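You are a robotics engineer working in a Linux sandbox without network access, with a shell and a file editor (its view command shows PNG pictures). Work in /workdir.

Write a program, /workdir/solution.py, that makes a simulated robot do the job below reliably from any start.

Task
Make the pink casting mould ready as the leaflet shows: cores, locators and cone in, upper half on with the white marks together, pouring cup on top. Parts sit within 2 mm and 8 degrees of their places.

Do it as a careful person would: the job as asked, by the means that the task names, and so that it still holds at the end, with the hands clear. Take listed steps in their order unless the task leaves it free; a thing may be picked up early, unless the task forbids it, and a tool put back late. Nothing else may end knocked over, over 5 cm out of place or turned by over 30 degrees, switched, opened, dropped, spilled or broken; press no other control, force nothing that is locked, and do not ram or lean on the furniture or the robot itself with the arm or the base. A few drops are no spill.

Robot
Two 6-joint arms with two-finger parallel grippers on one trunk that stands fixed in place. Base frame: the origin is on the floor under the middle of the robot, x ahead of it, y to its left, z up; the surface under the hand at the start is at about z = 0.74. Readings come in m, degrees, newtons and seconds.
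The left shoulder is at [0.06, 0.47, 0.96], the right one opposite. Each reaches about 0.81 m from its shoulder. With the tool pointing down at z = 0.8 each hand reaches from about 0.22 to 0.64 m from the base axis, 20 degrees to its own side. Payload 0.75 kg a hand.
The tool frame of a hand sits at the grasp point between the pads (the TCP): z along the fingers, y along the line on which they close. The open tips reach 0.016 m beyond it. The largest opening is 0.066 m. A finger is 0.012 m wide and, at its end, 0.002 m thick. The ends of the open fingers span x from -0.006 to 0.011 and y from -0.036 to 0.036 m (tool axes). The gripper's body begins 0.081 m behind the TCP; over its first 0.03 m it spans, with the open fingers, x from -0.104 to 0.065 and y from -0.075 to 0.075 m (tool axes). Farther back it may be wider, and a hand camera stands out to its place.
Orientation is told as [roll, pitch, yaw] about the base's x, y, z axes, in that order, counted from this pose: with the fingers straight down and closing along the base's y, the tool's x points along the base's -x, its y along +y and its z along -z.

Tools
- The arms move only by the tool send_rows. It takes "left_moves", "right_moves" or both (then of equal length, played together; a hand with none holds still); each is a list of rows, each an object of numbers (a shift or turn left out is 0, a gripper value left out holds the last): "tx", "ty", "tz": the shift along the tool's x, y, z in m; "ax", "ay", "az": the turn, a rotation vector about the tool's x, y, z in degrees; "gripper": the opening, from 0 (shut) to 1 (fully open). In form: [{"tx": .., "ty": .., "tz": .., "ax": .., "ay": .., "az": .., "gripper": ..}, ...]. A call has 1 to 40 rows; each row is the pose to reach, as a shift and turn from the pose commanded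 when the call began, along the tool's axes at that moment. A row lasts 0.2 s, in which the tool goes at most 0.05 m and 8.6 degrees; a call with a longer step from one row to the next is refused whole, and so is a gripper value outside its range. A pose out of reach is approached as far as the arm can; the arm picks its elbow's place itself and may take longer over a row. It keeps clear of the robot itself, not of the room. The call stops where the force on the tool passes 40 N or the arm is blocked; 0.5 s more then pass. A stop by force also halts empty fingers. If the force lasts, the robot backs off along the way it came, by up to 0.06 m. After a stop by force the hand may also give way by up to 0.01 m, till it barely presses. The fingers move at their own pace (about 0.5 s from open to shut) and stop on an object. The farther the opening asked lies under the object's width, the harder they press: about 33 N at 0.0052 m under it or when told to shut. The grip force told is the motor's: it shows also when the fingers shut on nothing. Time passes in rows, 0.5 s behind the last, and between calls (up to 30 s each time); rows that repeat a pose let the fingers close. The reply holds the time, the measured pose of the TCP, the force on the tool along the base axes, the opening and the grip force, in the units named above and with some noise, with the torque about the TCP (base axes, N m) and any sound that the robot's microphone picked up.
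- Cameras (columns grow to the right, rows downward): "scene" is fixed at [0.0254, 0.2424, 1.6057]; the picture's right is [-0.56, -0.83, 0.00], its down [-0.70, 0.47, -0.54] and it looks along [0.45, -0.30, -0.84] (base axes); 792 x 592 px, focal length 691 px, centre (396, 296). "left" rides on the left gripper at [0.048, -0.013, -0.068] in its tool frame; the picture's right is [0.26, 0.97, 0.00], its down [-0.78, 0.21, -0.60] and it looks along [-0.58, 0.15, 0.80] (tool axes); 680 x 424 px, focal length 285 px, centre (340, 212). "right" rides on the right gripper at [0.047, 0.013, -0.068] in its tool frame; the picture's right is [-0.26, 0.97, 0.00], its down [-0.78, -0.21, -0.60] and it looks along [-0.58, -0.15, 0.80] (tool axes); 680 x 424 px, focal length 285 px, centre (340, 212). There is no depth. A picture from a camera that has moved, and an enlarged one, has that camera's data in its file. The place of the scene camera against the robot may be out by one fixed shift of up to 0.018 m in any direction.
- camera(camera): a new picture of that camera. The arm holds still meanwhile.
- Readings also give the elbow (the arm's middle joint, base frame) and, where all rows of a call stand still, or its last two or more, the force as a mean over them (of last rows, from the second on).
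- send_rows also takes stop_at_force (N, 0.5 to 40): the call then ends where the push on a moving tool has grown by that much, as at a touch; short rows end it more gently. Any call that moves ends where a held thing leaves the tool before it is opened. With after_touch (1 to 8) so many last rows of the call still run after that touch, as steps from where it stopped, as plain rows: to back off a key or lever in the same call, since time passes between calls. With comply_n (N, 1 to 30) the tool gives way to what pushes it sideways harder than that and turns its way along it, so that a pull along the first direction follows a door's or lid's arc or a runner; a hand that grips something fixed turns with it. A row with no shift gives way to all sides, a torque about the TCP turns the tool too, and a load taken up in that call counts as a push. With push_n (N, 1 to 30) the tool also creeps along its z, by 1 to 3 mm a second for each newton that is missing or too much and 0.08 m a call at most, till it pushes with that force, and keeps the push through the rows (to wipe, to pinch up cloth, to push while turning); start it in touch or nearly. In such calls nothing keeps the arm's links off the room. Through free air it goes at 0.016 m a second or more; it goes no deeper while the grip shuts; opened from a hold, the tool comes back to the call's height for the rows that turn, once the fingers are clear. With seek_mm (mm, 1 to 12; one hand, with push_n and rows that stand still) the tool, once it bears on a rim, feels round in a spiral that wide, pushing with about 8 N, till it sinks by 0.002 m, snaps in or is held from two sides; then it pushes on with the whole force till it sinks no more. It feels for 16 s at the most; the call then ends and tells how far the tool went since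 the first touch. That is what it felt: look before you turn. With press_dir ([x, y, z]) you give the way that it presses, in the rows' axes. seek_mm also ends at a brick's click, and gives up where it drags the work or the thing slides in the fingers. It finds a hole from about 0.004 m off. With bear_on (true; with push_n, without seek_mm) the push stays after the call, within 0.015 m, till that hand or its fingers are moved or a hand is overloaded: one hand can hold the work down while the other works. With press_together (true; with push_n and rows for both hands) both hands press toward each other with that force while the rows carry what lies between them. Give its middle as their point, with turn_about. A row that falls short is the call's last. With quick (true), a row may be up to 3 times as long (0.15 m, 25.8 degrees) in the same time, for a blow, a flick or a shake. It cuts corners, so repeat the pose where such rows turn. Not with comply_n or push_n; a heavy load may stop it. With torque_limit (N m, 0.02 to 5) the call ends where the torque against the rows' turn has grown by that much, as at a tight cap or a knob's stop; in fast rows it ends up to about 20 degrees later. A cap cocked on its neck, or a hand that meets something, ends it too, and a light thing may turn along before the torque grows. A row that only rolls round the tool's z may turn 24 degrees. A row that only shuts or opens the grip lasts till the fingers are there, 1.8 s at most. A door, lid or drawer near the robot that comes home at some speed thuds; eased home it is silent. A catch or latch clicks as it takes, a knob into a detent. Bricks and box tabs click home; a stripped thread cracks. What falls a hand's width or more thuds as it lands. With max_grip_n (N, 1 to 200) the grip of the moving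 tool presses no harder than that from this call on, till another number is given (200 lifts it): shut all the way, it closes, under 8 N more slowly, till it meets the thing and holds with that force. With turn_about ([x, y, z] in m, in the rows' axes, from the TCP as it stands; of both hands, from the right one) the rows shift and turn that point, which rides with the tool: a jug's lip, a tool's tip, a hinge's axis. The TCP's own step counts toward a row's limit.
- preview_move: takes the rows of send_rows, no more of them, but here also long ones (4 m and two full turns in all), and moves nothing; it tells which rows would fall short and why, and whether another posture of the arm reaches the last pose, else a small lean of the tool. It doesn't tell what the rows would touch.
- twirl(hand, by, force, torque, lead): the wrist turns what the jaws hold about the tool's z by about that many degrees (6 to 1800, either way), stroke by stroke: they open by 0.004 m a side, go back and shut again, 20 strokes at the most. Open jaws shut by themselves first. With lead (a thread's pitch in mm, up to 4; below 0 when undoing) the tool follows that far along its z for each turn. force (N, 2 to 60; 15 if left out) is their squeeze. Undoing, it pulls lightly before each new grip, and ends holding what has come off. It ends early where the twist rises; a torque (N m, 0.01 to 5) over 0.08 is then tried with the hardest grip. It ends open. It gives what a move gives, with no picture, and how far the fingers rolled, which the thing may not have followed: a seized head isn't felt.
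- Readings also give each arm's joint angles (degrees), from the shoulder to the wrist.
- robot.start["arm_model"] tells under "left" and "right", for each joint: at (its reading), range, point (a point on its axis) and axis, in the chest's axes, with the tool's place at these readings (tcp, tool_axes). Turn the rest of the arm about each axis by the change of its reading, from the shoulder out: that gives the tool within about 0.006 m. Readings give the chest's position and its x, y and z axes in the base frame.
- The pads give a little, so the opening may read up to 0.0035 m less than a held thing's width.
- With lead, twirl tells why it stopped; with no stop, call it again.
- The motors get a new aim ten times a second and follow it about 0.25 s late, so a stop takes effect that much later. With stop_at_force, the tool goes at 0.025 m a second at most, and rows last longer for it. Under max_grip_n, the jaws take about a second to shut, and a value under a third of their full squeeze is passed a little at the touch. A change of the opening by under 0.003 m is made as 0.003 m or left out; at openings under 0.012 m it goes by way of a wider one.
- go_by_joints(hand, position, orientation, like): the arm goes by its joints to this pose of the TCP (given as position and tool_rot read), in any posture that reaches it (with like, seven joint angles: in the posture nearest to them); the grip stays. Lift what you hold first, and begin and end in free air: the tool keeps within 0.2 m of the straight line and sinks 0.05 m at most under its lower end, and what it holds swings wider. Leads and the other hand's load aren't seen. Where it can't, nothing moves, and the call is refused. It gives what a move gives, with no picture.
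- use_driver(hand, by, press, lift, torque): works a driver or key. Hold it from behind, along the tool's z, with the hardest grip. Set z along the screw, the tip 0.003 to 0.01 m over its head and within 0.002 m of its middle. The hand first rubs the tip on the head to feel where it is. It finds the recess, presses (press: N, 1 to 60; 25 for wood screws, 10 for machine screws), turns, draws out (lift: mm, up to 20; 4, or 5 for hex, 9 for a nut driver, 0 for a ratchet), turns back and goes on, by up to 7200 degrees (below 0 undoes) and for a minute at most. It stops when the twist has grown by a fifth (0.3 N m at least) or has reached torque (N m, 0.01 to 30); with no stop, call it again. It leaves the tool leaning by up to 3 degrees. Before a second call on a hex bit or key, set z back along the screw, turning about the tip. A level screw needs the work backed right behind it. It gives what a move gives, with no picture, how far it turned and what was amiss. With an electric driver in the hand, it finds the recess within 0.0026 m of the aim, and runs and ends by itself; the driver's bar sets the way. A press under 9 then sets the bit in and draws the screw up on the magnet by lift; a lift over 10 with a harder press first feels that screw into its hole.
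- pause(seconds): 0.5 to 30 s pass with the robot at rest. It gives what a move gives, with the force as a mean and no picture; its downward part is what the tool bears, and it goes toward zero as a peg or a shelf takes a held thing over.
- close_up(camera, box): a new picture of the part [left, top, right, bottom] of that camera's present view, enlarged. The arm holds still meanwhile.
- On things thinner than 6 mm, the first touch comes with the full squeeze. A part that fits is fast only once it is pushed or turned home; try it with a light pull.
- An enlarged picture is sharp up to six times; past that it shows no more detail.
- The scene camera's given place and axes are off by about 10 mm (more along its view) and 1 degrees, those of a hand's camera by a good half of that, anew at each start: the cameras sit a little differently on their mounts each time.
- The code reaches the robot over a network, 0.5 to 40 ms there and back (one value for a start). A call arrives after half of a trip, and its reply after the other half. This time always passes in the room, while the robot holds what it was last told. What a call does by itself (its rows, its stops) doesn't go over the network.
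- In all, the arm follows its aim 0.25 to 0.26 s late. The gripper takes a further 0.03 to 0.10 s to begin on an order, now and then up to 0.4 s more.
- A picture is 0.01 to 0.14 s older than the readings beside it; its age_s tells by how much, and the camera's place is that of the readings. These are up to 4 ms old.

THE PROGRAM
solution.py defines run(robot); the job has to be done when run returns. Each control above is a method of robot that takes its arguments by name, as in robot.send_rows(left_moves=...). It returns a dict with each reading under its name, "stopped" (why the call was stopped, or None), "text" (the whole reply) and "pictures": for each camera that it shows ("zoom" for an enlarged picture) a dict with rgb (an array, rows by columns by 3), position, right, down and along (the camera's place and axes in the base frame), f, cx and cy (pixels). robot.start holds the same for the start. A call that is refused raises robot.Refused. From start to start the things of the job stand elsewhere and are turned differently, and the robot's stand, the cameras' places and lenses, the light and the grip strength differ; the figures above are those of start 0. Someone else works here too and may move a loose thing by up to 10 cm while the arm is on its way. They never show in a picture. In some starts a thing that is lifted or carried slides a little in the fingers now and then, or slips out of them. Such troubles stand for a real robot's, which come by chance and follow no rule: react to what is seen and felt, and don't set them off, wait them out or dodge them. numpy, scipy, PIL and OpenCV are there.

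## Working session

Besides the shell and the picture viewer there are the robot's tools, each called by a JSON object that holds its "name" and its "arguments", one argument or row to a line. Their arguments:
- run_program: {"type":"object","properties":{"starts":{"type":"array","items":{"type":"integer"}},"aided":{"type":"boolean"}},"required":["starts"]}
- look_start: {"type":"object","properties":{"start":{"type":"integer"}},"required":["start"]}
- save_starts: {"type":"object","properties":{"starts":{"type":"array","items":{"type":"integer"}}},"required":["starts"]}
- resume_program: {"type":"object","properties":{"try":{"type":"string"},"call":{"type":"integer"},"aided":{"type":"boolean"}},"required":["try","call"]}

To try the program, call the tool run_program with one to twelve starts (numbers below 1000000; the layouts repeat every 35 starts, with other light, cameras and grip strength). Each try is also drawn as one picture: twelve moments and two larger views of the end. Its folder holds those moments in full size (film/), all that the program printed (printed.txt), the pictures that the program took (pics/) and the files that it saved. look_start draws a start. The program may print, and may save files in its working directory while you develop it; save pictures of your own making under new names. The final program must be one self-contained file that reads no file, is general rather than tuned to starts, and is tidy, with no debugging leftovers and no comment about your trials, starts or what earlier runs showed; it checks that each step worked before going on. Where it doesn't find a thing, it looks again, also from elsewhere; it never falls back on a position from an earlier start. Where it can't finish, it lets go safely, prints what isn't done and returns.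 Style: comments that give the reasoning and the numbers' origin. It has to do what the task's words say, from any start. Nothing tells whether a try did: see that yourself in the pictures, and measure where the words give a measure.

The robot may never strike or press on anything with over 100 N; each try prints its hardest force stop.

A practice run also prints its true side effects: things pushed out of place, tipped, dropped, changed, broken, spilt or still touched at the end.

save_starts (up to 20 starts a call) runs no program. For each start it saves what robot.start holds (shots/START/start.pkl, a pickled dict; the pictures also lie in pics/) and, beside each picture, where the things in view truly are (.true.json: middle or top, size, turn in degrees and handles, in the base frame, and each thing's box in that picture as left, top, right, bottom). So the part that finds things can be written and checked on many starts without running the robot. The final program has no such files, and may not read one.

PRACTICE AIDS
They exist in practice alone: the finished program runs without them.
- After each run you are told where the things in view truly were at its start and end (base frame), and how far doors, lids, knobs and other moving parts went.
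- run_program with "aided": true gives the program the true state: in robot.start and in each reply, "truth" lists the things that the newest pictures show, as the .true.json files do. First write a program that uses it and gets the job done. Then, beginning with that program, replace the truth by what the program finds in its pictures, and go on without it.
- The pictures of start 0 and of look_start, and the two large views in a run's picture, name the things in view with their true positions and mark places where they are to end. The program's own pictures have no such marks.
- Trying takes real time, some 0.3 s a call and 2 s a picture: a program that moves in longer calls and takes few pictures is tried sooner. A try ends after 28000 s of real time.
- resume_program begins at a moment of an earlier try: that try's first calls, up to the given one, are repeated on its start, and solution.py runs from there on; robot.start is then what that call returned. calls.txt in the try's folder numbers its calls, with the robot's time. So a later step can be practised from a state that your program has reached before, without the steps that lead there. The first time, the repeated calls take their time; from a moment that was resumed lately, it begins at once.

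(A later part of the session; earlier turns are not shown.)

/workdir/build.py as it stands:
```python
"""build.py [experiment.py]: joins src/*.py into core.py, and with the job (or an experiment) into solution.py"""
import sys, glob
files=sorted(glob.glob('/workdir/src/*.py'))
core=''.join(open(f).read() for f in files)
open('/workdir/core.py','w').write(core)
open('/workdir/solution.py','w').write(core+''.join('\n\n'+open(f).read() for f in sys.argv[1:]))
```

```bash
cd /workdir && for d in runs/018_* runs/019_*; do grep -v TEXT $d/log.txt | awk -v d=$(basename $d) '/INSERT/{k=$3" "$4; tilt=$0; sub(/.*tilt/,"tilt",tilt)} /swing from/{sw=$0; sub(/.*to /,"",sw); sk=""} /  seek /{sk=$0; sub(/.*seek/,"seek",sk)} /down True/{dn=$0; sub(/.*down True/,"",dn); t=$NF; sub(/t/,"",t); t=t+0; if(t>90)t=180-t; if(t>=4){print d,$1,k,tilt,"| swing",sw,"|",sk,"|",dn; want=1}} /seated/{if(want){print "        ->",$0; want=0}}'; done | cut -c1-260
```

```text
018_start13 274 drop core tilt 16 camup | swing [1.2 0.4 0.5] |  |  [1.2 0.4 0.5] [ 1.8  0.4  1.8  0.4 -0.4 -1.3] [2.1, -1.3, 3.2] TRUE [-2.4 -1.3 -0.7] t6
        ->  278   seated drop core True 0.34 0.42 0.5 2.4 TRUE [-0.9 -0.9  1. ] t5
018_start13 363 round core tilt 25 camdown | swing [ 0.3 -1.   0.2] |  |  [ 0.3 -1.   0.2] [-0.4  0.   0.3  3.7  2.7 -0. ] [-0.7, 1.4, 4.9] TRUE [ 0.7  0.4 -0.4] t5
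        ->  367   seated round core True 0.80 0.81 0.2 0.5 TRUE [-0.2  0.6  0. ] t0
018_start13 409 locator [-26.3 tilt 4 camup | swing [ 0.  -0.1  0.5] |  |  [ 0.  -0.1  0.5] [-0.  -0.1  0.2 -0.1 -0.2 -0.2] [-4.1, 5.0, 2.0] TRUE [1.2 1.  0.4] t4
        ->  413   seated locator True 0.98 0.99 0.4 2.0 TRUE [ 0.1 -0.1  0. ] t0
018_start14 455 locator [-26.3 tilt 22 camdown | swing [ 0.7 -1.1  5.4] | seek [ 1.3  0.9 -4.6  0.6  0.3  0.1] dt 16 |  [ 1.9 -0.1  0.8] [1.8 0.5 1.2 1.1 0.7 0. ] [1.6, 0.0, 4.1] TRUE [ 0.8 -0.9 -0.1] t13
        ->  459   seated locator True 0.94 0.97 0.8 1.8 TRUE [-0.3  1.   1. ] t12
018_start17 377 round core tilt 15 camup | swing [ 1.1 -1.7  6. ] |  |  [ 0.4 -1.2 -1.4] [-0.1  0.1 -0.2  3.1  2.2  0. ] [-1.9, 2.2, 5.8] TRUE [-1.7 -0.8  0.3] t4
        ->  381   seated round core True 0.64 0.66 0.4 2.7 TRUE [-1.8 -1.3  0. ] t0
018_start19 298 drop core tilt 1 camdown | swing [0.9 0.8 7.7] | seek [-1.1 -1.2 -8.4 -0.8  0.6 -0.1] dt 15 |  [-0.3 -0.6 -0.7] [ 0.1  0.1  0.7  4.3 -2.4  0.7] [-0.3, -0.6, 4.9] TRUE [ 1.3  2.8 -0.7] t175
        ->  302   seated drop core True 0.45 0.47 0.4 0.7 TRUE [2.2 2.8 0. ] t180
018_start19 322 drop core tilt 16 camdown | swing [-1.3  1.2  0.9] |  |  [-1.3  1.2  0.9] [-0.   0.2  1.1 -2.9 -3.8 -0.3] [-6.0, 6.8, 3.0] TRUE [ 2.1 -1.1 -0.2] t5
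        ->  326   seated drop core True 0.65 0.67 0.8 2.0 TRUE [ 1.4 -0.7  1. ] t5
018_start21 288 drop core tilt 20 camdown | swing [ 2.4 -2.1  6.9] |  |  [ 1.6 -1.4 -0.4] [ 0.4 -0.3  0.1  3.4  3.1  0.2] [-3.5, 4.5, 3.9] TRUE [-1.7 -0.6  0.9] t5
        ->  292   seated drop core True 0.53 0.55 0.3 1.3 TRUE [-1.4 -0.4  0. ] t0
018_start22 221 drop core tilt 21 camdown | swing [0.6 1.  0.7] |  |  [0.6 1.  0.7] [ 0.2  0.1  0.6 -4.1  2.6  1.8] [1.8, 2.5, 2.7] TRUE [-1.2 -2.7  1.5] t5
        ->  225   seated drop core True 0.35 0.40 0.3 1.6 TRUE [-1.4 -2.8  0. ] t0
018_start22 326 round core tilt 15 camup | swing [ 1.7 -1.2  7. ] | seek [-0.4 -0.2 -5.3 -0.   0.1  0.2] dt 5 |  [ 1.5 -1.  -0.4] [1.  0.7 0.4 4.6 1.9 0.1] [-0.7, 0.5, 1.9] TRUE [-0.6 -0.2  0.6] t5
        ->  330   seated round core True 0.60 0.61 0.3 1.4 TRUE [-0.2 -0.4  0. ] t0
018_start26 632 locator [-26.3 tilt 48 camdown | swing [ 0.  -1.1  5.9] | seek [-0.9  4.  -5.5 -1.1  0.   0.1] dt 8 |  [-0.9  2.6  0.4] [-0.8  2.5  0.9 -2.2  0.1  0.2] [0.4, -0.3, 2.7] TRUE [ 1.5 -0.9  0.3] t11
        ->  636   seated locator True 0.72 0.76 0.2 1.6 TRUE [0.7 2.  1. ] t11
018_start27 171 cone [ tilt 15 camdown | swing [-0.1 -0.3  1.7] |  |  [-0.2 -0.1  1.5] [ 1.  -1.5  2.9 -9.6 -9.   0.2] [-4.8, 7.0, 7.9] TRUE [-0.1  0.5  0.6] t13
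        ->  175   seated cone False 0.24 0.96 0.3 7.6 TRUE [-1.1  1.   4. ] t22
018_start27 227 drop core tilt 1 camdown | swing [ 1.  -0.9  1.1] |  |  [ 1.  -0.9  1.1] [ 0.1  0.7  1.4  4.8  2.8 -0.7] [2.9, 2.2, 2.5] TRUE [-1.2  0.6 -0.4] t6
        ->  231   seated drop core True 0.44 0.45 0.7 3.0 TRUE [-0.6  0.4  1. ] t5
018_start27 594 locator [-72.4 tilt 25 camdown | swing [ 1.1 -1.8  5.7] | seek [-2.2  2.4 -3.9  0.1 -0.3 -0.1] dt 16 |  [-0.5  0.1  1.4] [ 1.  -0.9  2.5 -2.1 -1.7  0.2] [0.8, -0.7, 5.6] TRUE [ 0.9 -2.3  1. ] t12
        ->  598   seated locator False 0.30 0.95 0.6 3.5 TRUE [ 1.2 -1.4  2. ] t36
019_start15 629 locator [-72.4 tilt 25 camdown | swing [ 0.1 -0.6  6.4] | seek [-2.4  2.3 -5.5 -0.4 -0.6  0.4] dt 11 |  [-2.1  1.7  0.9] [-1.6  1.1  1.2 -1.6 -1.4  0.2] [-0.3, 0.9, 6.5] TRUE [ 0.7 -0.1 -0. ] t13
        ->  633   seated locator True 0.95 0.95 0.7 2.0 TRUE [-0.9  2.2  1. ] t12
019_start15 670 locator [-72.4 tilt 6 camup | swing [-0.5  0.7  4.4] | seek [-1.   0.2 -3.6  0.1 -0.1 -0.1] dt 8 |  [-1.5  0.9  0.8] [-1.7  1.3  0.3  2.6  1.3  0.2] [-2.0, -2.4, 1.3] TRUE [-0.2  0.4  1. ] t13
        ->  674   seated locator False 0.40 0.97 0.6 3.9 TRUE [-1.6  1.4  1. ] t13
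019_start17 182 drop core tilt 16 camdown | swing [ 0.3 -0.   8.1] | seek [-1.   0.6 -6.3  0.1 -0.2 -0.1] dt 6 |  [-0.5  0.3  0.9] [ 0.6 -1.3  1.4 -6.1 -4.3 -0.8] [-3.3, 6.8, 4.1] TRUE [ 3.2 -2.  -0.2] t8
        ->  186   seated drop core False 0.52 0.71 0.2 3.1 TRUE [ 2.9 -2.7  1. ] t7
019_start19 459 drop core tilt 1 camdown | swing [-0.9  0.8  5.8] |  |  [-0.2  1.1  0.7] [ 0.3  0.3  1.  -3.  -1.5  0.9] [-0.6, -0.9, 4.7] TRUE [ 2.  -2.6 -0.8] t4
        ->  463   seated drop core True 0.73 0.75 0.2 1.9 TRUE [ 2.8 -1.8  0. ] t0
019_start19 534 round core tilt 40 camdown | swing [0.  0.3 6. ] |  |  [ 1.5 -2.3  3. ] [ 0.5 -0.5  3.3  3.7  3.   1.1] [-10.0, 10.4, 5.7] TRUE [ 2.4 -0.4  0. ] t6
        ->  538   seated round core True 0.58 0.59 0.3 0.5 TRUE [ 2.2 -1.6  0. ] t0
019_start19 646 locator [-26.3 tilt 44 camup | swing [ 0.9 -1.1  5.6] | seek [-0.7  1.3 -4.5 -1.1  0.1  0.5] dt 8 |  [ 0.2 -0.   1.1] [ 0.3 -0.1  1.4 -3.5 -1.8 -1. ] [0.8, -1.7, 2.1] TRUE [ 1.9 -2.1 -0.1] t4
        ->  650   seated locator True 0.95 0.97 0.2 0.8 TRUE [ 0.4 -2.3  0. ] t0
019_start28 472 locator [-72.4 tilt 33 camdown | swing [-0.8 -0.4  2.2] |  |  [-0.3 -0.4  0.8] [-0.6 -0.7  0.9 -1.  -0.   1.8] [-4.8, -4.4, 6.9] TRUE [ 1.   1.3 -0.8] t4
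        ->  476   seated locator True 0.95 0.97 0.5 1.9 TRUE [0.6 0.8 0. ] t0
019_start30 196 drop core tilt 1 camdown | swing [ 0.  -0.4  8.1] | seek [-1.4  1.7 -5.7  0.3  0.2 -0.1] dt 7 |  [-1.3  0.8  1.2] [-0.7 -0.4  2.6 -5.6 -3.8  0. ] [1.3, -1.2, 9.0] TRUE [ 2.1 -1.  -0.8] t8
        ->  200   seated drop core False 0.38 0.54 0.2 2.8 TRUE [ 0.5 -0.9  2. ] t8
019_start30 589 locator [-72.4 tilt 26 camdown | swing [ 0.2 -1.3  6.3] | seek [-2.5  3.2 -6.3 -0.2 -0.3  0.1] dt 14 |  [-2.2  1.9  0. ] [-2.   1.9  1.3 -0.1  0.5  0.5] [-0.9, 1.5, 4.4] TRUE [ 1.4 -0.1  0.8] t26
        ->  593   seated locator True 0.85 0.94 1.6 3.3 TRUE [-1.4  1.5  2. ] t26
019_start30 628 locator [-72.4 tilt 16 camdown | swing [-0.6 -0.6  1.5] |  |  [-0.1 -0.2  0.3] [-0.3 -1.   0.6 -2.  -0.1 -0. ] [0.1, -2.1, 4.1] TRUE [ 1.4  0.3 -0.4] t7
        ->  632   seated locator True 0.94 0.98 0.1 1.7 TRUE [2.1 0.6 0. ] t0
019_start32 203 cone [ tilt 30 camdown | swing [-0.2 -0.4  5. ] | seek [ 0.7 -0.5 -4.  -0.2  0.1 -0. ] dt 7 |  [ 0.5 -0.9  1. ] [ 1.6 -2.3  1.8 -7.3 -5.3  0.4] [-6.6, 10.3, 3.6] TRUE [-0.4 -0.2  0.4] t9
        ->  207   seated cone True 0.84 0.85 0.1 0.5 TRUE [ 1.2 -2.   0. ] t0
019_start34 334 drop core tilt 24 camdown | swing [ 0.1 -1.2  9.8] | seek [ 0.8 -0.3 -7.8 -0.8 -0.6  0.5] dt 11 |  [ 1.1 -1.6  1.5] [-0.3 -0.   1.7  6.4  5.   1.5] [-4.4, 4.9, 5.0] TRUE [-0.8  2.   0.8] t8
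        ->  338   seated drop core False 0.14 0.44 0.2 4.2 TRUE [0.4 0.1 2. ] t8
019_start34 561 locator [-72.4 tilt 26 camdown | swing [ 0.9 -1.4  5.8] | seek [-1.6  1.8 -4.9 -1.8 -1.5  0.5] dt 12 |  [-0.4  0.2  0.9] [-0.1 -0.   0.9 -2.7 -1.8  0.4] [-1.0, 1.2, 1.8] TRUE [ 0.5 -0.8  0.6] t14
        ->  570   seated cone True 0.85 0.85 0.2 0.3 TRUE [ 1.1 -1.4  0. ] t0
```

```bash
cd /workdir && grep -v TEXT runs/018_start17/log.txt | grep -n -A70 "INSERT locator" | tail -110 | cut -c1-200; cat exp/an4.py
```

```text
256- 471   swing from [ 1.  -1.9  4.8] calls 2 to [-0.4 -0.3  4.1]
257- 473 restate left [-0.1 -0.8 -0.   0.2 -0.2 -0. ]
258- 474   seek [-1.7  1.  -4.5  0.2  0.3  0. ] dt 19
259- 475   held 0.64 0.69 0.34 [ 0.5  0.  -0.6 -0.1  1.5  0.1] gap 12.8 TRUE [-0.8 -1.3 -0.1] t1
260- 475   down True [-2.2  0.8 -0.4] [-2.6  1.7 -0.   1.5  1.1 -0.1] [-2.1, 3.1, 6.1] TRUE [-0.8 -1.3 -0.1] t1
261- 479   learn left [-0.7  1.2 -0.2 -0.1 -0.1  1.1] True
262- 479   seated locator True 0.95 0.98 0.4 2.7 TRUE [-2.9  0.5  0. ] t0
263- 479 PICK locator [330.  52. 750.] lean 0 right tilt 25 camdown roll 0 width 13.9 
264- 484   confirm locator 0.85 True [ 1.4  1.  -0.1  0.   0.   0. ] TRUE [-0.8 -0.3  0.1] t0
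265- 486   settle [-0.6 -0.7 -1. ] -> [-0.6 -0.7 -1.  -0.1 -0.   0.1] 0
266- 488   gap 12.5
267- 489   held 0.93 0.93 0.93 [ 0.6  0.2 -0.7  0.1  0.4 -0.1] gap 12.5 TRUE [ 0.3  0.5 -0.3] t0
268: 489 INSERT locator [72.4 26.3 -6. ] tilt 25 camdown
269- 490   carried [ 0.6  0.9  1.1  0.2  0.  -0. ] tq 6.6
270- 491   learn right [-1.4  0.2  0.1 -0.  -0.1  0.9] True
271- 493   held 0.85 0.84 0.84 [ 0.  -0.   0.1  0.3 -0.8 -0.2] gap 12.2 TRUE [-1.  -0.2 -0.4] t1
272- 494   learn right [-0.3 -0.3  0.   0.1 -0.   0.3] True
273- 497   swing from [0.8 2.7 6. ] calls 3 to [0.7 0.9 4.2]
274- 499 STOPPED send_rows stopped in row 2 (right hand): it sank and bears again, or is held from two sides; the commanded pose is now the measured one
275- 499 restate right [ 0.1 -0.3 -0.3 -0.3  0.   0.4]
276- 500   seek [-0.1 -0.1 -4.6 -0.7  0.3 -0.4] dt 8
277- 501   held 0.65 0.65 0.65 [ 0.1 -0.1 -0.7  0.3  0.4 -0.1] gap 12.5 TRUE [-1.7 -0.4 -0.1] t0
278- 501   down True [ 0.6  0.6 -0.4] [ 0.1  0.5  0.2 -0.9  0.5 -0.5] [-2.1, -0.2, 6.5] TRUE [-1.7 -0.4 -0.1] t0
279- 505   learn right [ 0.  -0.4  0.  -0.  -0.1  0.2] True
280- 505   seated locator True 0.92 0.93 0.4 0.8 TRUE [-1.6 -0.3  0. ] t0
281- 505 PICK locator [368. 207. 762.] lean 0 left tilt 0 camup roll -0 width 13.9 
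282- 509   confirm locator 0.91 True [ 0.8  0.3 -0.9  0.   0.   0. ] TRUE [0.6 0.3 0.9] t0
283- 512   settle [ 0.3 -1.9 -0.1] -> [-0.2 -0.8 -0.5 -0.2  0.2  0.1] 1
284- 514   gap 12.5
285- 515   held 0.90 0.90 0.90 [-0.1 -0.1 -0.3  0.6  0.7 -0. ] gap 12.5 TRUE [1.1 0.  1. ] t0
286- 516   carried [-1.6  1.  -0.4  0.1  0.3 -0.2] tq 7.3
287- 517   held 0.97 0.98 0.97 [-0.2  0.1  0.4  0.5  0.4 -0. ] gap 12.5 TRUE [-0.6  1.5 -0.2] t1
288- 517 SET DOWN locator [280.  20. 750.] lean 0 tilt 2
289- 522   at [ 0.5 -0.7  0.  -0.  -0.   0.2]
290- 522 PICK locator [281.  19. 750.] lean 0 right tilt 10 camup roll 0 width 13.9 
291- 528   confirm locator 0.84 True [ 0.4  2.4 -1.   0.   0.   0. ] TRUE [-1.2 -1.4  1. ] t0
292- 530   settle [ 0.3 -0.3 -0.7] -> [ 0.3 -0.3 -0.7 -0.2 -0.1 -0.1] 0
293- 532   gap 12.5
294- 533   held 0.97 0.98 0.97 [-0.9 -0.2 -0.3 -0.3  1.7 -0.1] gap 12.5 TRUE [-1.2 -1.2  0.7] t0
295: 533 INSERT locator [-72.4  26.3  -6. ] tilt 8 camup
296- 535   carried [-1.1  0.8 -1.8  0.1  0.1  0. ] tq 8.6
297- 536   learn right [-0.7  1.3  0.3 -0.   0.1  0.3] True
298- 538   held 0.89 0.88 0.88 [-0.1  0.1  0.3 -0.2  0.3 -0. ] gap 12.2 TRUE [-1.7  0.   0.6] t1
299- 539   learn right [-0.2  0.9 -0.  -0.  -0.   0.3] True
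300- 543   swing from [ 1.3 -0.   4.9] calls 4 to [-0.  -0.  -0.5]
301- 544   held 0.82 0.82 0.82 [-0.1  0.   0.  -0.  -0.8 -0. ] gap 12.2 TRUE [-1.6  0.2  0.6] t2
302- 544   down True [-0.  -0.  -0.5] [-0.1 -0.2 -0.6 -0.7  0.3 -0.1] [-7.9, -5.1, 2.0] TRUE [-1.6  0.2  0.6] t2
303- 548   learn right [-0.3  0.2 -0.2 -0.1 -0.   0.1] True
304- 548   seated locator True 0.94 0.96 0.4 4.9 TRUE [-2.7  1.   0. ] t0
305- 548 inspect
306- 550   learn right [-1.5 -0.4  0.1  0.1 -0.1  0. ] True
307- 553   learn right [ 0.3 -0.5  0.  -0.2  0.1  0.1] True
308- 553   seated cone True 0.85 0.85 0.2 0.3 TRUE [-2.1  0.6  0. ] t0
309- 553   seated drop core True 0.56 0.57 0.2 0.9 TRUE [0.2 1.7 0. ] t0
310- 553   seated drop core True 0.39 0.42 0.3 1.5 TRUE [-3.3  1.9  0. ] t0
311- 553   seated drop core True 0.36 0.37 0.3 0.9 TRUE [-4.5 -1.6  0. ] t0
312- 553   seated drop core True 0.51 0.57 0.4 1.5 TRUE [-1.  -1.8  0. ] t0
313- 553   seated round core True 0.79 0.80 0.4 0.7 TRUE [-2.1 -0.8  0. ] t0
314- 553   seated round core True 0.73 0.75 0.3 0.7 TRUE [-1.7 -0.4  0. ] t0
315- 553   seated round core True 0.64 0.64 0.2 0.6 TRUE [-3.1  1.   0. ] t0
316- 553   seated round core True 0.70 0.73 0.3 0.8 TRUE [-3.5  0.6  0. ] t0
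317- 553   seated locator True 0.97 0.98 0.5 0.7 TRUE [-2.1 -0.3  0. ] t0
318- 553   seated locator True 0.97 0.98 0.2 0.6 TRUE [-2.8  1.1  0. ] t0
319- 553   seated locator True 0.99 0.99 0.2 0.4 TRUE [-2.7  0.9  0. ] t0
320- 553 inspected True 12
321- 553 PICK upper half [ 464. -270.  773.] lean 0 right tilt 25 camup roll -0 width 43.4 
322- 555   confirm upper half 0.81 True [ 3.3 -0.1  0.2  0.   0.   0. ] TRUE [-3.1  0.2 -0.2] t0
323- 557   settle [-0.4 -1.   0.4] -> [-0.4 -1.   0.4 -0.1  0.1 -0. ] 0
324- 559   lift tq 9.3 [ 0.1  1.3 62.2  0.1  0.1  0.2] 1
325- 559   gap 43.2
326- 560   held 0.73 0.72 0.72 [0.2 0.1 0.  0.4 0.1 0.2] gap 43.2 TRUE [-1.9  0.3 -0.5] t0
327- 560 INSERT upper half [0. 0. 0.] tilt 25 camup
328- 562   carried [ 0.5  1.3  3.5  0.5 -0.2  0.2] tq 10.4
329- 564   held 0.76 0.76 0.76 [-0.4 -0.1  1.9 -0.1  0.6 -0. ] gap 42.9 TRUE [-3.4 -1.  -0.2] t1
330- 567   swing from [2.7 2.8 4.7] calls 3 to [ 3.5  2.1 13.3]
331- 568   held 0.76 0.76 0.76 [-0.4  0.  -0.2  0.1 -1.5  0. ] gap 42.9 TRUE [-2.8 -1.  -0.3] t0
332- 568   down False [ 3.5  2.1 13.3] [ 2.6  1.6 13.3  0.   0.2  0.3] [-6.7, -6.1, 13.2] TRUE [-2.8 -1.  -0.3] t0
333- 570   held 0.76 0.76 0.76 [-0.1 -0.1 -0.1  0.1 -0.3  0. ] gap 42.9 TRUE [-3.2 -0.4  0.5] t1
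334- 574   swing from [1.2 1.  4. ] calls 4 to [ 5.   4.6 13.9]
335- 575   held 0.75 0.75 0.73 [-0.5 -0.  -0.3  0.1 -1.8  0. ] gap 42.9 TRUE [-3.2 -0.4  0.1] t0
336- 575   down False [ 5.   4.6 13.9] [ 4.   4.  13.9  0.1  0.3  0.3] [-3.8, -4.4, 11.3] TRUE [-3.2 -0.4  0.1] t0
337- 577   held 0.75 0.75 0.75 [-0.1  0.   0.   0.1 -0.3  0. ] gap 42.9 TRUE [-2.8 -0.1  0.5] t1
338- 581   swing from [0.7 2.9 5. ] calls 4 to [ 4.7  3.4 14.2]
339- 582   held 0.75 0.75 0.75 [-0.2  0.1 -0.2  0.1 -0.9  0. ] gap 42.9 TRUE [-3.1 -0.4 -0.2] t1
340- 582   down False [ 4.7  3.4 14.2] [ 4.1  3.  14.2  0.2 -0.5  0.6] [-5.0, -5.4, 10.0] TRUE [-3.1 -0.4 -0.2] t1
341- 585 LOSE upper half [464. -70. 793.] lean 0
342- 591   upper [464.8 -69.4 778.5] lean 4.5 score 0.80 TRUE [-1.6  0.2  0.5] t4
343- 591 PICK upper half [465. -71. 799.] lean 4 right tilt 31 camup roll -4 width 43.4 
344- 594   confirm upper half 0.77 True [0.1 1.  0.5 0.  0.  0. ] TRUE [-1.7 -0.8  0.1] t4
345- 596   settle [ 0.8 -0.5  1. ] -> [ 0.8 -0.5  1.  -0.  -0.2 -0.1] 0
346- 598   lift tq 10.3 [ 0.3  0.8 34.9  0.2 -0.3  0.1] 1
347- 598   gap 43.2
348- 598 ASIDE upper half
349- 600   carried [ 1.4  0.9  0.8 -0.1 -0.3  0. ] tq 7.5
350- 600 SET DOWN upper half [ 430. -310.  773.] lean 0 tilt 30
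351- 605   at [-0.2 -0.1  0.   0.  -0.  -0.3]
352- 605 LOSE upper half [ 430. -310.  773.] lean 0
353- 610   upper [ 429.4 -310.4  752. ] lean 0.6 score 0.67 TRUE [-1.5 -0.4  0. ] t0
354- 610 inspect
355- 612   learn right [-0.1 -0.   0.   0.  -0.  -0.1] True
356- 615   learn right [ 0.8  0.5  0.2 -0.1  0.1 -0. ] True
357- 615   seated cone True 0.91 0.92 0.1 0.2 TRUE [-2.1  0.6  0. ] t0
358- 615   seated drop core True 0.59 0.59 0.2 0.7 TRUE [0.2 1.8 0. ] t0
359- 615   seated drop core True 0.47 0.48 0.3 1.3 TRUE [-3.3  3.   0. ] t0
360- 615   seated drop core True 0.41 0.42 0.2 0.5 TRUE [-4.5 -0.6  0. ] t0
361- 615   seated drop core True 0.50 0.55 0.4 1.6 TRUE [ 0.  -1.7  0. ] t0
362- 615   seated round core True 0.83 0.84 0.4 0.7 TRUE [-2.1  0.2  0. ] t0
363- 615   seated round core True 0.79 0.80 0.2 0.5 TRUE [-1.7  0.6  0. ] t0
364- 615   seated round core True 0.67 0.72 0.5 1.3 TRUE [-2.1  1.   0. ] t0
365- 615   seated round core True 0.73 0.74 0.3 0.6 TRUE [-2.5  0.6  0. ] t0
import re,glob,sys
import numpy as np
np.set_printoptions(precision=1,suppress=True,linewidth=220)
V=lambda s:np.array(s.split(),float)
rows=[]
for f in sorted(sum([glob.glob('runs/%s_*/log.txt'%a) for a in sys.argv[1:]],[])):
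    k=None; seek=None
    for l in open(f):
        m=re.search(r'INSERT (\w+).*tilt (\d+) (\w+)',l)
        if m: k=m[1]; tilt=m[2]+m[3][3]
        m=re.search(r'swing from \[(.*?)\] calls (\d+) to \[(.*?)\]',l)
        if m: a,c,b=V(m[1]),int(m[2]),V(m[3]); seek=None
        m=re.search(r'seek \[(.*?)\] dt (\d+)',l)
        if m: seek=V(m[1]),int(m[2])
        m=re.search(r'(\d+) +down (\w+) \[(.*?)\] \[(.*?)\].* t(\d+)',l)
        if m: rows.append((seek is not None,k,np.hypot(*b[:2]),b[2],c,tilt,m[2],seek,V(m[3])[2],int(m[5]),f.split('/')[1],m[1]))
for k in sorted({r[1] for r in rows}):
    R=[r for r in rows if r[1]==k]; print(k,'n',len(R),'direct ok',sum(not r[0] and r[6]=='True' for r in R),'direct fail',sum(not r[0] and r[6]!='True' for r in R),'seek ok',sum(r[0] and r[6]=='True' for r in R),'seek fail',sum(r[0] and r[6]!='True' for r in R))
for r in sorted(rows,key=lambda r:r[:3]):
    if r[0] or r[6]!='True': print('%-8s off %.1f z %4.1f calls %d %4s %-5s'%r[1:7],r[7] and (r[7][0][:3],r[7][1]),'end %.1f t%d %s %s'%r[8:])
```

```bash
cd /workdir && for d in runs/018_* runs/019_*; do grep -v TEXT $d/log.txt | awk -v d=$(basename $d) '/INSERT/{k=$3} /swing from/{sk="no"} /  seek /{sk="seek"} /  down /{t=$NF; sub(/t/,"",t); t=t+0; if(t>90)t=180-t; print k,sk,$3,(t>=7?"tilted":"ok")}'; done | sort | uniq -c; for r in 018_start14 018_start26 019_start15 019_start30; do echo == $r; grep -v TEXT runs/$r/log.txt | grep -E "seated locator|inspect|LOSE" | cut -c1-120; done
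```

```text
      4 cone no False ok
      1 cone no False tilted
     12 cone no True ok
      1 cone no True tilted
      9 cone seek True ok
      1 cone seek True tilted
     13 drop no False ok
      2 drop no False tilted
     73 drop no True ok
      2 drop seek False ok
      3 drop seek False tilted
     13 drop seek True ok
      3 drop seek True tilted
     11 locator no False ok
     35 locator no True ok
      1 locator no True tilted
      1 locator seek False ok
     25 locator seek True ok
      7 locator seek True tilted
     21 pouring no True ok
     14 round no False ok
      6 round no False tilted
     70 round no True ok
      1 round seek False tilted
     14 round seek True ok
     18 upper no False ok
     15 upper no True ok
      2 upper seek False ok
      5 upper seek True ok
== 018_start14
 320 LOSE drop core [498. -38. 773.] lean 0
 320 inspect
 325   seated locator False 0.12 0.86 0.2 8.5 TRUE [ 69.5 172.9 -14. ] t0
 325   seated locator False 0.12 0.14 0.1 6.9 TRUE [ -3.2 170.  -14. ] t0
 325   seated locator False 0.09 0.09 0.1 3.5 TRUE [-29.9  75.  -14. ] t0
 325 inspected True 5
 459   seated locator True 0.94 0.97 0.8 1.8 TRUE [-0.3  1.   1. ] t12
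 489   seated locator True 0.95 0.95 0.2 1.8 TRUE [ 0.8 -0.7  0. ] t0
 532   seated locator True 0.92 0.98 0.5 3.4 TRUE [ 0.1 -0.   0. ] t0
 532 inspect
 538   seated locator True 0.90 0.93 0.7 1.5 TRUE [ 0.7 -0.8  0. ] t0
 538   seated locator True 0.86 0.89 0.6 0.9 TRUE [ 0.  -0.1  0. ] t0
 538   seated locator True 0.89 0.92 0.6 1.2 TRUE [ 0.5 -1.   0. ] t0
 538 inspected True 12
 559 LOSE upper half [458. -80. 793.] lean 0
 584 LOSE pouring cup [458. -80. 823.] lean 0
 584 inspect
 591 inspected True 14
== 018_start26
 310 LOSE drop core [363. 106. 770.] lean 1
 353 LOSE drop core [330. 179. 758.] lean 90
 380 LOSE drop core [360. 111. 758.] lean 90
 426 LOSE drop core [320.  19. 758.] lean 90
 636   seated locator True 0.72 0.76 0.2 1.6 TRUE [0.7 2.  1. ] t11
 662   seated locator True 0.98 0.99 0.4 0.5 TRUE [0.8 1.5 0. ] t0
 689   seated locator True 0.99 0.99 0.2 0.8 TRUE [ 1.6 -0.7  0. ] t0
 689 inspect
 696   seated locator True 0.97 0.97 0.4 0.7 TRUE [ 1.2 -0.7  0. ] t0
 696   seated locator True 0.97 0.98 0.4 0.7 TRUE [0.5 0.5 0. ] t0
 696   seated locator True 0.98 0.98 0.4 0.7 TRUE [0.1 0.1 0. ] t0
 696 inspected True 12
 721 LOSE upper half [407. -72. 793.] lean 0
 749 LOSE pouring cup [406. -72. 823.] lean 0
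 749 inspect
 756 inspected True 14
== 019_start15
 156 LOSE cone [ 321. -132.  762.] lean 137
 285 LOSE drop core [270.  90. 762.] lean 89
 298 LOSE drop core [275.  73. 762.] lean 90
 315 LOSE drop core [343. 137. 764.] lean 91
 349 LOSE drop core [401. 170. 758.] lean 90
 576   seated locator True 0.98 0.98 0.1 0.5 TRUE [-1.4 -0.1  0. ] t0
 605   seated locator True 0.95 0.97 0.1 1.7 TRUE [-0.2 -0.4  0. ] t0
 633   seated locator True 0.95 0.95 0.7 2.0 TRUE [-0.9  2.2  1. ] t12
 633 inspect
 637   seated locator True 0.95 0.95 0.3 0.5 TRUE [-0.2 -0.3  0. ] t0
 637   seated locator False 0.64 0.94 0.6 2.7 TRUE [-0.9  2.2  1. ] t12
 637   seated locator True 0.91 0.94 0.4 0.9 TRUE [-1.2  0.3  0. ] t0
 644 inspected True 11
 674   seated locator False 0.40 0.97 0.6 3.9 TRUE [-1.6  1.4  1. ] t13
 674 LOSE locator [479. -53. 776.] lean 0
 674 inspect
 679   seated locator True 0.90 0.91 0.6 1.2 TRUE [-0.9 -0.6  0. ] t0
 679   seated locator False 0.48 0.91 0.5 2.6 TRUE [-1.6  1.6  1. ] t13
 679   seated locator True 0.92 0.95 0.3 1.1 TRUE [-0.7 -0.2  0. ] t0
 679 inspected True 11
 710   seated locator True 0.92 0.98 0.6 2.3 TRUE [-1.  -1.2  0. ] t0
 710 inspect
 714   seated locator True 0.94 0.96 0.4 0.8 TRUE [-0.2 -0.8  0. ] t0
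 714   seated locator True 0.90 0.91 0.4 0.7 TRUE [-0.9 -1.2  0. ] t0
 714   seated locator True 0.90 0.94 0.4 0.9 TRUE [-0.3 -1.1  0. ] t0
 714 inspected True 12
 737 LOSE upper half [406. -27. 793.] lean 0
 770 LOSE pouring cup [405. -27. 823.] lean 0
 770 inspect
 775 inspected True 14
== 019_start30
 200 LOSE drop core [374.  12. 773.] lean 0
 200 inspect
 205   seated locator False 0.11 0.70 0.0 9.7 TRUE [-41.9  59.8 -14. ] t0
 205   seated locator False 0.13 0.13 0.1 3.5 TRUE [-99.7 161.8 -14. ] t0
 205   seated locator False 0.14 0.14 0.1 6.8 TRUE [-54.3  62.7 -14. ] t0
 205 inspected True 1
 293 LOSE drop core [351. 148. 764.] lean 90
 322 LOSE drop core [413. 149. 762.] lean 91
 494   seated locator True 0.97 0.98 0.3 0.8 TRUE [-0.4  0.6  0. ] t0
 520   seated locator True 0.99 0.99 0.2 0.8 TRUE [ 0.3 -0.7  0. ] t0
 561 LOSE locator [360. 139. 762.] lean 0
 593   seated locator True 0.85 0.94 1.6 3.3 TRUE [-1.4  1.5  2. ] t26
 593 inspect
 598   seated locator True 0.93 0.92 0.3 0.5 TRUE [ 0.3 -0.8  0. ] t0
 598   seated locator False 0.17 0.77 0.2 4.1 TRUE [-1.4  1.5  2. ] t26
 598   seated locator True 0.98 0.98 0.3 0.6 TRUE [ 0.7 -0.6  0. ] t0
 604 inspected True 11
 632   seated locator True 0.94 0.98 0.1 1.7 TRUE [2.1 0.6 0. ] t0
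 632 inspect
 637   seated locator True 0.91 0.95 0.3 0.9 TRUE [ 1.7 -0.9  0. ] t0
 637   seated locator True 0.95 0.97 0.3 0.8 TRUE [2.  0.5 0. ] t0
 637   seated locator True 0.94 0.95 0.3 0.9 TRUE [ 1.  -0.6  0. ] t0
 637 inspected True 12
 687 LOSE upper half [403. -18. 793.] lean 0
 705 LOSE pouring cup [518. 165. 762.] lean 1
 730 LOSE pouring cup [404. -15. 823.] lean 0
 730 inspect
 735 inspected True 14
```

```bash
cd /workdir && grep -v TEXT runs/018_start17/log.txt | sed -n '365,420p' | cut -c1-170; for d in runs/01[789]_*; do grep -v TEXT $d/log.txt | awk -v d=$(basename $d) '/ inspect$/{i=1} /inspected/{i=0} /seated locator/&&i{t=$NF; sub(/t/,"",t); print $4,$5,$6,$7,$8,t,d,$1}'; done | awk '$2>0.35' | sort -k2,2n | awk '$2<0.88 || $6>1' | head -60
```

```text
 615   seated round core True 0.73 0.74 0.3 0.6 TRUE [-2.5  0.6  0. ] t0
 615   seated locator True 0.92 0.97 0.2 0.8 TRUE [-2.1 -0.3  0. ] t0
 615   seated locator True 0.95 0.98 0.1 0.8 TRUE [-1.8  1.2  0. ] t0
 615   seated locator True 0.90 0.99 1.2 1.9 TRUE [-1.7  2.   1. ] t11
 615 inspected True 12
 615 PICK upper half [ 429. -310.  773.] lean 0 right tilt 25 camup roll 0 width 43.4 
 617   confirm upper half 0.80 True [ 1.6 -0.3  0.2  0.   0.   0. ] TRUE [-3.1 -0.1 -0.2] t0
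 619   settle [-0.3 -0.6  0.8] -> [-0.3 -0.6  0.8  0.1  0.1  0.1] 0
 621   lift tq 7.6 [ 0.3  0.4 61.4 -0.1  0.1  0.3] 1
 621   gap 43.2
 622   held 0.76 0.76 0.72 [-0.5  0.3 -0.2  0.  -0.1  0. ] gap 43.2 TRUE [-2.1  0.8 -0.5] t0
 622 INSERT upper half [0. 0. 0.] tilt 25 camup
 623   carried [ 0.5  0.9  1.3  0.3 -0.3  0.1] tq 10.4
 625   held 0.76 0.76 0.75 [-0.8 -0.3  1.1  0.2 -0.2  0.1] gap 42.9 TRUE [-2.8 -0.6 -0.5] t1
 629   swing from [1.8 2.5 5. ] calls 4 to [ 4.3  3.7 13. ]
 630   held 0.76 0.76 0.76 [-0.5 -0.2 -0.2  0.3 -1.7  0.1] gap 42.9 TRUE [-3.5 -0.6  0.1] t0
 630   down False [ 4.3  3.7 13. ] [ 3.2  3.3 12.9  0.3  0.4  0.1] [-3.4, -4.4, 10.9] TRUE [-3.5 -0.6  0.1] t0
 632   held 0.76 0.76 0.76 [-0.   0.   0.1  0.  -0.1  0. ] gap 42.9 TRUE [-2.9 -0.5  0.1] t0
 633   swing from [0.8 1.2 4.4] calls 1 to [ 3.4  2.6 12.2]
 634   held 0.76 0.76 0.76 [-0.2 -0.1 -0.3  0.1 -1.   0.1] gap 42.9 TRUE [-2.8 -0.7 -0.3] t0
 634   down False [ 3.4  2.6 12.2] [ 2.7  2.3 12.3  0.1  0.   0.4] [-5.5, -4.9, 8.5] TRUE [-2.8 -0.7 -0.3] t0
 636   held 0.75 0.73 0.75 [-0.1 -0.   0.   0.  -0.2  0. ] gap 42.9 TRUE [-2.5 -0.1 -0.1] t1
 640   swing from [1.4 1.9 5.6] calls 4 to [ 4.4  4.2 12.9]
 641   held 0.74 0.74 0.73 [-0.6 -0.  -0.3  0.2 -1.9  0.1] gap 42.9 TRUE [-3.6 -0.8  0.1] t1
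 641   down False [ 4.4  4.2 12.9] [ 3.2  3.7 12.9  0.6  0.7 -0.2] [-5.7, -6.5, 12.3] TRUE [-3.6 -0.8  0.1] t1
 644 LOSE upper half [464. -70. 793.] lean 0
 650   upper [464.3 -69.9 771.5] lean 0.3 score 0.72 TRUE [-2.5  0.2  0.5] t0
 650 PICK pouring cup [527. 211. 775.] lean 0 left tilt 30 camdown roll -0 width 52.0 
 653   confirm pouring cup 0.65 True [ 1.9  1.4 -0.4  0.   0.   0. ] TRUE [ 1.2 -2.   0.4] t0
 655   settle [ 0.  -0.6 -0.5] -> [ 0.  -0.6 -0.5 -0.2  0.1 -0.3] 0
 657   gap 50.9
 658   held 0.69 0.69 0.69 [ 0.1 -0.   0.3 -0.4 -0.3  0.2] gap 50.9 TRUE [ 0.5 -2.1  0.3] t0
 658 INSERT pouring cup [ 0.  0. 28.] tilt 29 camdown
 660   carried [-2.2  2.2 -7.9  0.4  0.9  0.1] tq 8.7
 661   closed 0.96 [1.  1.6 0.6]
 663   held 0.69 0.69 0.69 [ 0.  -0.  -0.1  0.1 -0.  -0.1] gap 50.9 TRUE [-3.2 -1.1 -0.2] t0
 664   closed 0.95 [-0.1 -0.1  0.4]
 669   swing from [ 1.  -0.6  8.5] calls 4 to [-0.1  0.1  0.2]
 670   held 0.70 0.70 0.69 [-0.1 -0.   0.3  0.1 -0.1 -0.1] gap 50.9 TRUE [-2.4 -1.3 -0.4] t0
 670   down True [-0.1  0.1  0.2] [ 0.  -0.1 -0.  -0.2 -0.1 -0. ] [-0.9, 0.7, 4.1] TRUE [-2.4 -1.3 -0.4] t0
 673 LOSE pouring cup [465. -68. 823.] lean 0
 673 inspect
 677   closed 0.95 [-1.2 -1.9  0.2]
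 679   closed 0.80 [0.5 0.  0.3]
 679   seated pouring cup True 0.67 0.68 0.3 0.8 TRUE [-1.8  0.6 -0. ] t0
 679 inspected True 14
 680 END 2064s cpu 36s pics 197 c1 d1.1 d2 d1.1 d2 r1.1 r1 r1 r1 l1.1 l1.1 l1 u3 u3 p1
False 0.38 0.67 0.3 4.2 36 018_start27 605
False 0.48 0.91 0.5 2.6 13 019_start15 679
False 0.64 0.94 0.6 2.7 12 019_start15 637
False 0.67 0.93 0.8 2.7 13 019_start34 570
False 0.76 0.93 1.0 2.3 10 017_start11 568
True 0.86 0.89 0.6 0.9 0 018_start14 538
True 0.86 0.92 0.5 1.3 0 017_start0 560
True 0.90 0.99 1.2 1.9 11 018_start17 615
```

```bash
cd /workdir && python build.py && awk 'length>100{print FILENAME": "FNR": "length}' src/*.py | wc -l && awk 'length>104{print FILENAME":"FNR": "length": "$0}' src/*.py; python -m pyflakes solution.py 2>&1 | head; cat ed.py; head -20 solution.py
```

```text
37
src/b_shapes.py:99: 105: DROP_SECTION = np.vstack([6.53 * level(np.arange(-120, 121, 40.0)), [[-11.5, 0.8, 0], [-11.5, -0.8, 0]]])
src/b_shapes.py:138: 107: DOME = [(6.95 * np.cos(angle), 13 + 6.95 * np.sin(angle)) for angle in np.radians([0, 18, 36, 54, 72, 86])]
src/b_shapes.py:148: 108: UPPER = Kind("upper half", Turned([(MOULD_RADIUS, 0), (MOULD_RADIUS, 20), (21.7, 20.01), (21.7, 42)], 13.3),
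src/d_arm.py:123: 107:         self.angles = angles - np.linalg.solve(slopes @ slopes.T + np.eye(6) / 0.03**2, slopes @ misses[0])
src/d_arm.py:171: 117:         telling = (self.way != 0) & (abs(misses).max() < 2.5) & ((moved * self.way > 0.05) | (misses * self.way > 0))
src/f_plan.py:96: 107:     costs[which, how] = graded_costs(arm, hands, holds.widths[how], ground, 3) + overload(arm, kind, hands)
src/f_plan.py:129: 108:     takes = [hold_costs(arm, kind, starts, ground) + wariness(hands, tried) + 3 * overload(arm, kind, hands)
src/f_plan.py:171: 110:     middles = (across.max(0) + across.min(0)) / 2 + ((origin(frame) - origin(hands)) * hands[:, :3, Y]).sum(1)
src/g_scene.py:329: 105:         parts = [Part(kind, seat) for kind in ([CUP] if self.closed else INSERTS) for seat in kind.seats]
src/h_job.py:68: 108:             plan = plan_transfer(scene.arms, kind, part.frame, seats, spots, scene.ground(part), self.grips)
src/h_job.py:160: 105:         return np.isfinite(put_costs(self.arm, self.hand_for(goal, 0)[None], self.scene.ground(), -2)[0])
python3.13: No module named pyflakes
import glob
def _find(a):
    fs=[f for f in glob.glob('/workdir/src/*.py')+['/workdir/exp/dbg.py']*0 if a in open(f).read()]
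    if len(fs)!=1 or open(fs[0]).read().count(a)!=1: print('!!! NO UNIQUE MATCH',fs,repr(a[:90])); return None
    return fs[0]
def sub(a,b):
    p=_find(a)
    if p: s=open(p).read(); open(p,'w').write(s.replace(a,b))
def between(a,b,new):
    p=_find(a)
    if p:
        s=open(p).read(); i=s.index(a)
        if b and b not in s[i+1:]: print('!!! NO END',b); return
        j=s.index(b,i+1) if b else len(s); open(p,'w').write(s[:i]+new+s[j:])
import copy

import cv2
import numpy as np
from scipy.spatial.transform import Rotation

# ---------------------------------------------------------------------------
# Frames. Lengths are in millimetres and angles in degrees. A frame is a 4 x 4
# matrix; the helpers also take whole arrays of them.
# ---------------------------------------------------------------------------

X, Y, Z = range(3)
DOWN = np.array([0, 0, -1.0])


def shift(x=0.0, y=0.0, z=0.0):
    x, y, z = np.broadcast_arrays(x, y, z)
    frame = np.tile(np.eye(4), x.shape + (1, 1))
    frame[..., :3, 3] = np.stack([x, y, z], -1)
    return frame
```

```bash
cd /workdir && mkdir -p old/019 && cp src/*.py old/019/ && awk 'length>100{print FILENAME":"FNR": "$0}' src/*.py
```

```text
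src/b_shapes.py:83:         inside = ((length(sights[..., :2]) < np.interp(sights[..., Z], self.heights, self.radii) - 0.4)
src/b_shapes.py:99: DROP_SECTION = np.vstack([6.53 * level(np.arange(-120, 121, 40.0)), [[-11.5, 0.8, 0], [-11.5, -0.8, 0]]])
src/b_shapes.py:132:         turned = about(Z, yaw) @ about(Y, np.asarray(tip, float)) @ about(Z, np.asarray(spin, float))
src/b_shapes.py:138: DOME = [(6.95 * np.cos(angle), 13 + 6.95 * np.sin(angle)) for angle in np.radians([0, 18, 36, 54, 72, 86])]
src/b_shapes.py:143:             DROP_HOLES, 10, 17, [(90, spin) for spin in (20, -20, 60, -60, 100, -100, 120.6, -120.6)],
src/b_shapes.py:148: UPPER = Kind("upper half", Turned([(MOULD_RADIUS, 0), (MOULD_RADIUS, 20), (21.7, 20.01), (21.7, 42)], 13.3),
src/c_wparts.py:82:     """Frames for each way in which such a part may stand, lean or lie, with its top at the point."""
src/c_wparts.py:129:         white = band & shown & (pinkness(image) < -0.1) & (green > 1.3 * np.median(green[band & shown]))
src/d_arm.py:78: USUAL_LAG = [[0, 0, 0, 0.15, 0, 0], [-0.4, -0.16, -0.28, 0.2, 0.14, 0], [0, -0.1, -0.28, 0.15, 0.08, 0],
src/d_arm.py:113:         """The joint readings are rounded to 0.1 degrees; the finer reading of the TCP refines them."""
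src/d_arm.py:119:         angles = (np.delete(reply[f"{side}_joint angles"], 2) - [0, 0, 90, 0, 0, 0]) * JOINT_SIGNS[side]
src/d_arm.py:123:         self.angles = angles - np.linalg.solve(slopes @ slopes.T + np.eye(6) / 0.03**2, slopes @ misses[0])
src/d_arm.py:171:         telling = (self.way != 0) & (abs(misses).max() < 2.5) & ((moved * self.way > 0.05) | (misses * self.way > 0))
src/d_arm.py:190:             moves = [dict(zip(("tx", "ty", "tz", "ax", "ay", "az"), step)) for step in steps.tolist()]
src/d_arm.py:218:         """Correct till the fingertips are within the tolerance sideways and twice that in height."""
src/d_arm.py:286:             return self.view_from(self.hand, self.robot.camera(camera=self.side)["pictures"][self.side])
src/e_space.py:138:         tall = grown(shrunk(things & (blurred(self.cloth_votes, 8) <= 0) & (x > 125), 9), 14) & things
src/e_space.py:141:         slope = np.where(y < 260, (TABLE_TOP + 4 + 1.8 * (x - foot)).clip(max=LEAFLET_TOP), LEAFLET_TOP)
src/e_space.py:202:     points = np.concatenate([points + offset for offset in np.r_[np.eye(3), -np.eye(3)] * [5, 5, 0]])
src/f_plan.py:69:     """A cost for a heavy part far out: at about 11 N m the shoulder can hold it, but not lift it."""
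src/f_plan.py:89:               & (abs(up @ holds.hands[:, :3, Y].T) < np.sin(np.radians(22))) & np.isfinite(holds.costs))
src/f_plan.py:96:     costs[which, how] = graded_costs(arm, hands, holds.widths[how], ground, 3) + overload(arm, kind, hands)
src/f_plan.py:129:     takes = [hold_costs(arm, kind, starts, ground) + wariness(hands, tried) + 3 * overload(arm, kind, hands)
src/f_plan.py:144:         spot, yaw = grid(np.arange(len(spots)), np.arange(0, 360, 30.0 if tip or kind.keyed else 360))
src/f_plan.py:162:     It serves to bring the part nearer. At need the margins for the ground and the joints are used up.
src/f_plan.py:171:     middles = (across.max(0) + across.min(0)) / 2 + ((origin(frame) - origin(hands)) * hands[:, :3, Y]).sum(1)
src/g_scene.py:211:             if self.look_at(arm, point, 300, 0) and self.sight_mould(arm, arm.picture()) is not None:
src/g_scene.py:266:             self.examine(min(points, key=lambda point: length(point - origin(self.unparked[0].hand))))
src/g_scene.py:275:                 self.survey(SURVEY_POINTS + self.chance.uniform(-40, 40, (12, 3)) * [1, 1, 0], least)
src/g_scene.py:282:             if len(patches) < 2 and self.look_at(arm, point, 170, 32, [seen.view for seen in patches]):
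src/g_scene.py:306:         """Find the upper half near the point. Only with all pins in it can it lie so low on them."""
src/g_scene.py:328:         """See from at least two sides which of the open seats are filled; False if some don't show."""
src/g_scene.py:329:         parts = [Part(kind, seat) for kind in ([CUP] if self.closed else INSERTS) for seat in kind.seats]
src/g_scene.py:345:         self.seated = [part for part in self.seated if self.closed and part.kind is not CUP] + filled
src/h_job.py:68:             plan = plan_transfer(scene.arms, kind, part.frame, seats, spots, scene.ground(part), self.grips)
src/h_job.py:142:                     for turn in [2 * across, 0.5 * np.cross(across, up)] + [4 * up] * (kind is DROP)]
src/h_job.py:160:         return np.isfinite(put_costs(self.arm, self.hand_for(goal, 0)[None], self.scene.ground(), -2)[0])
```

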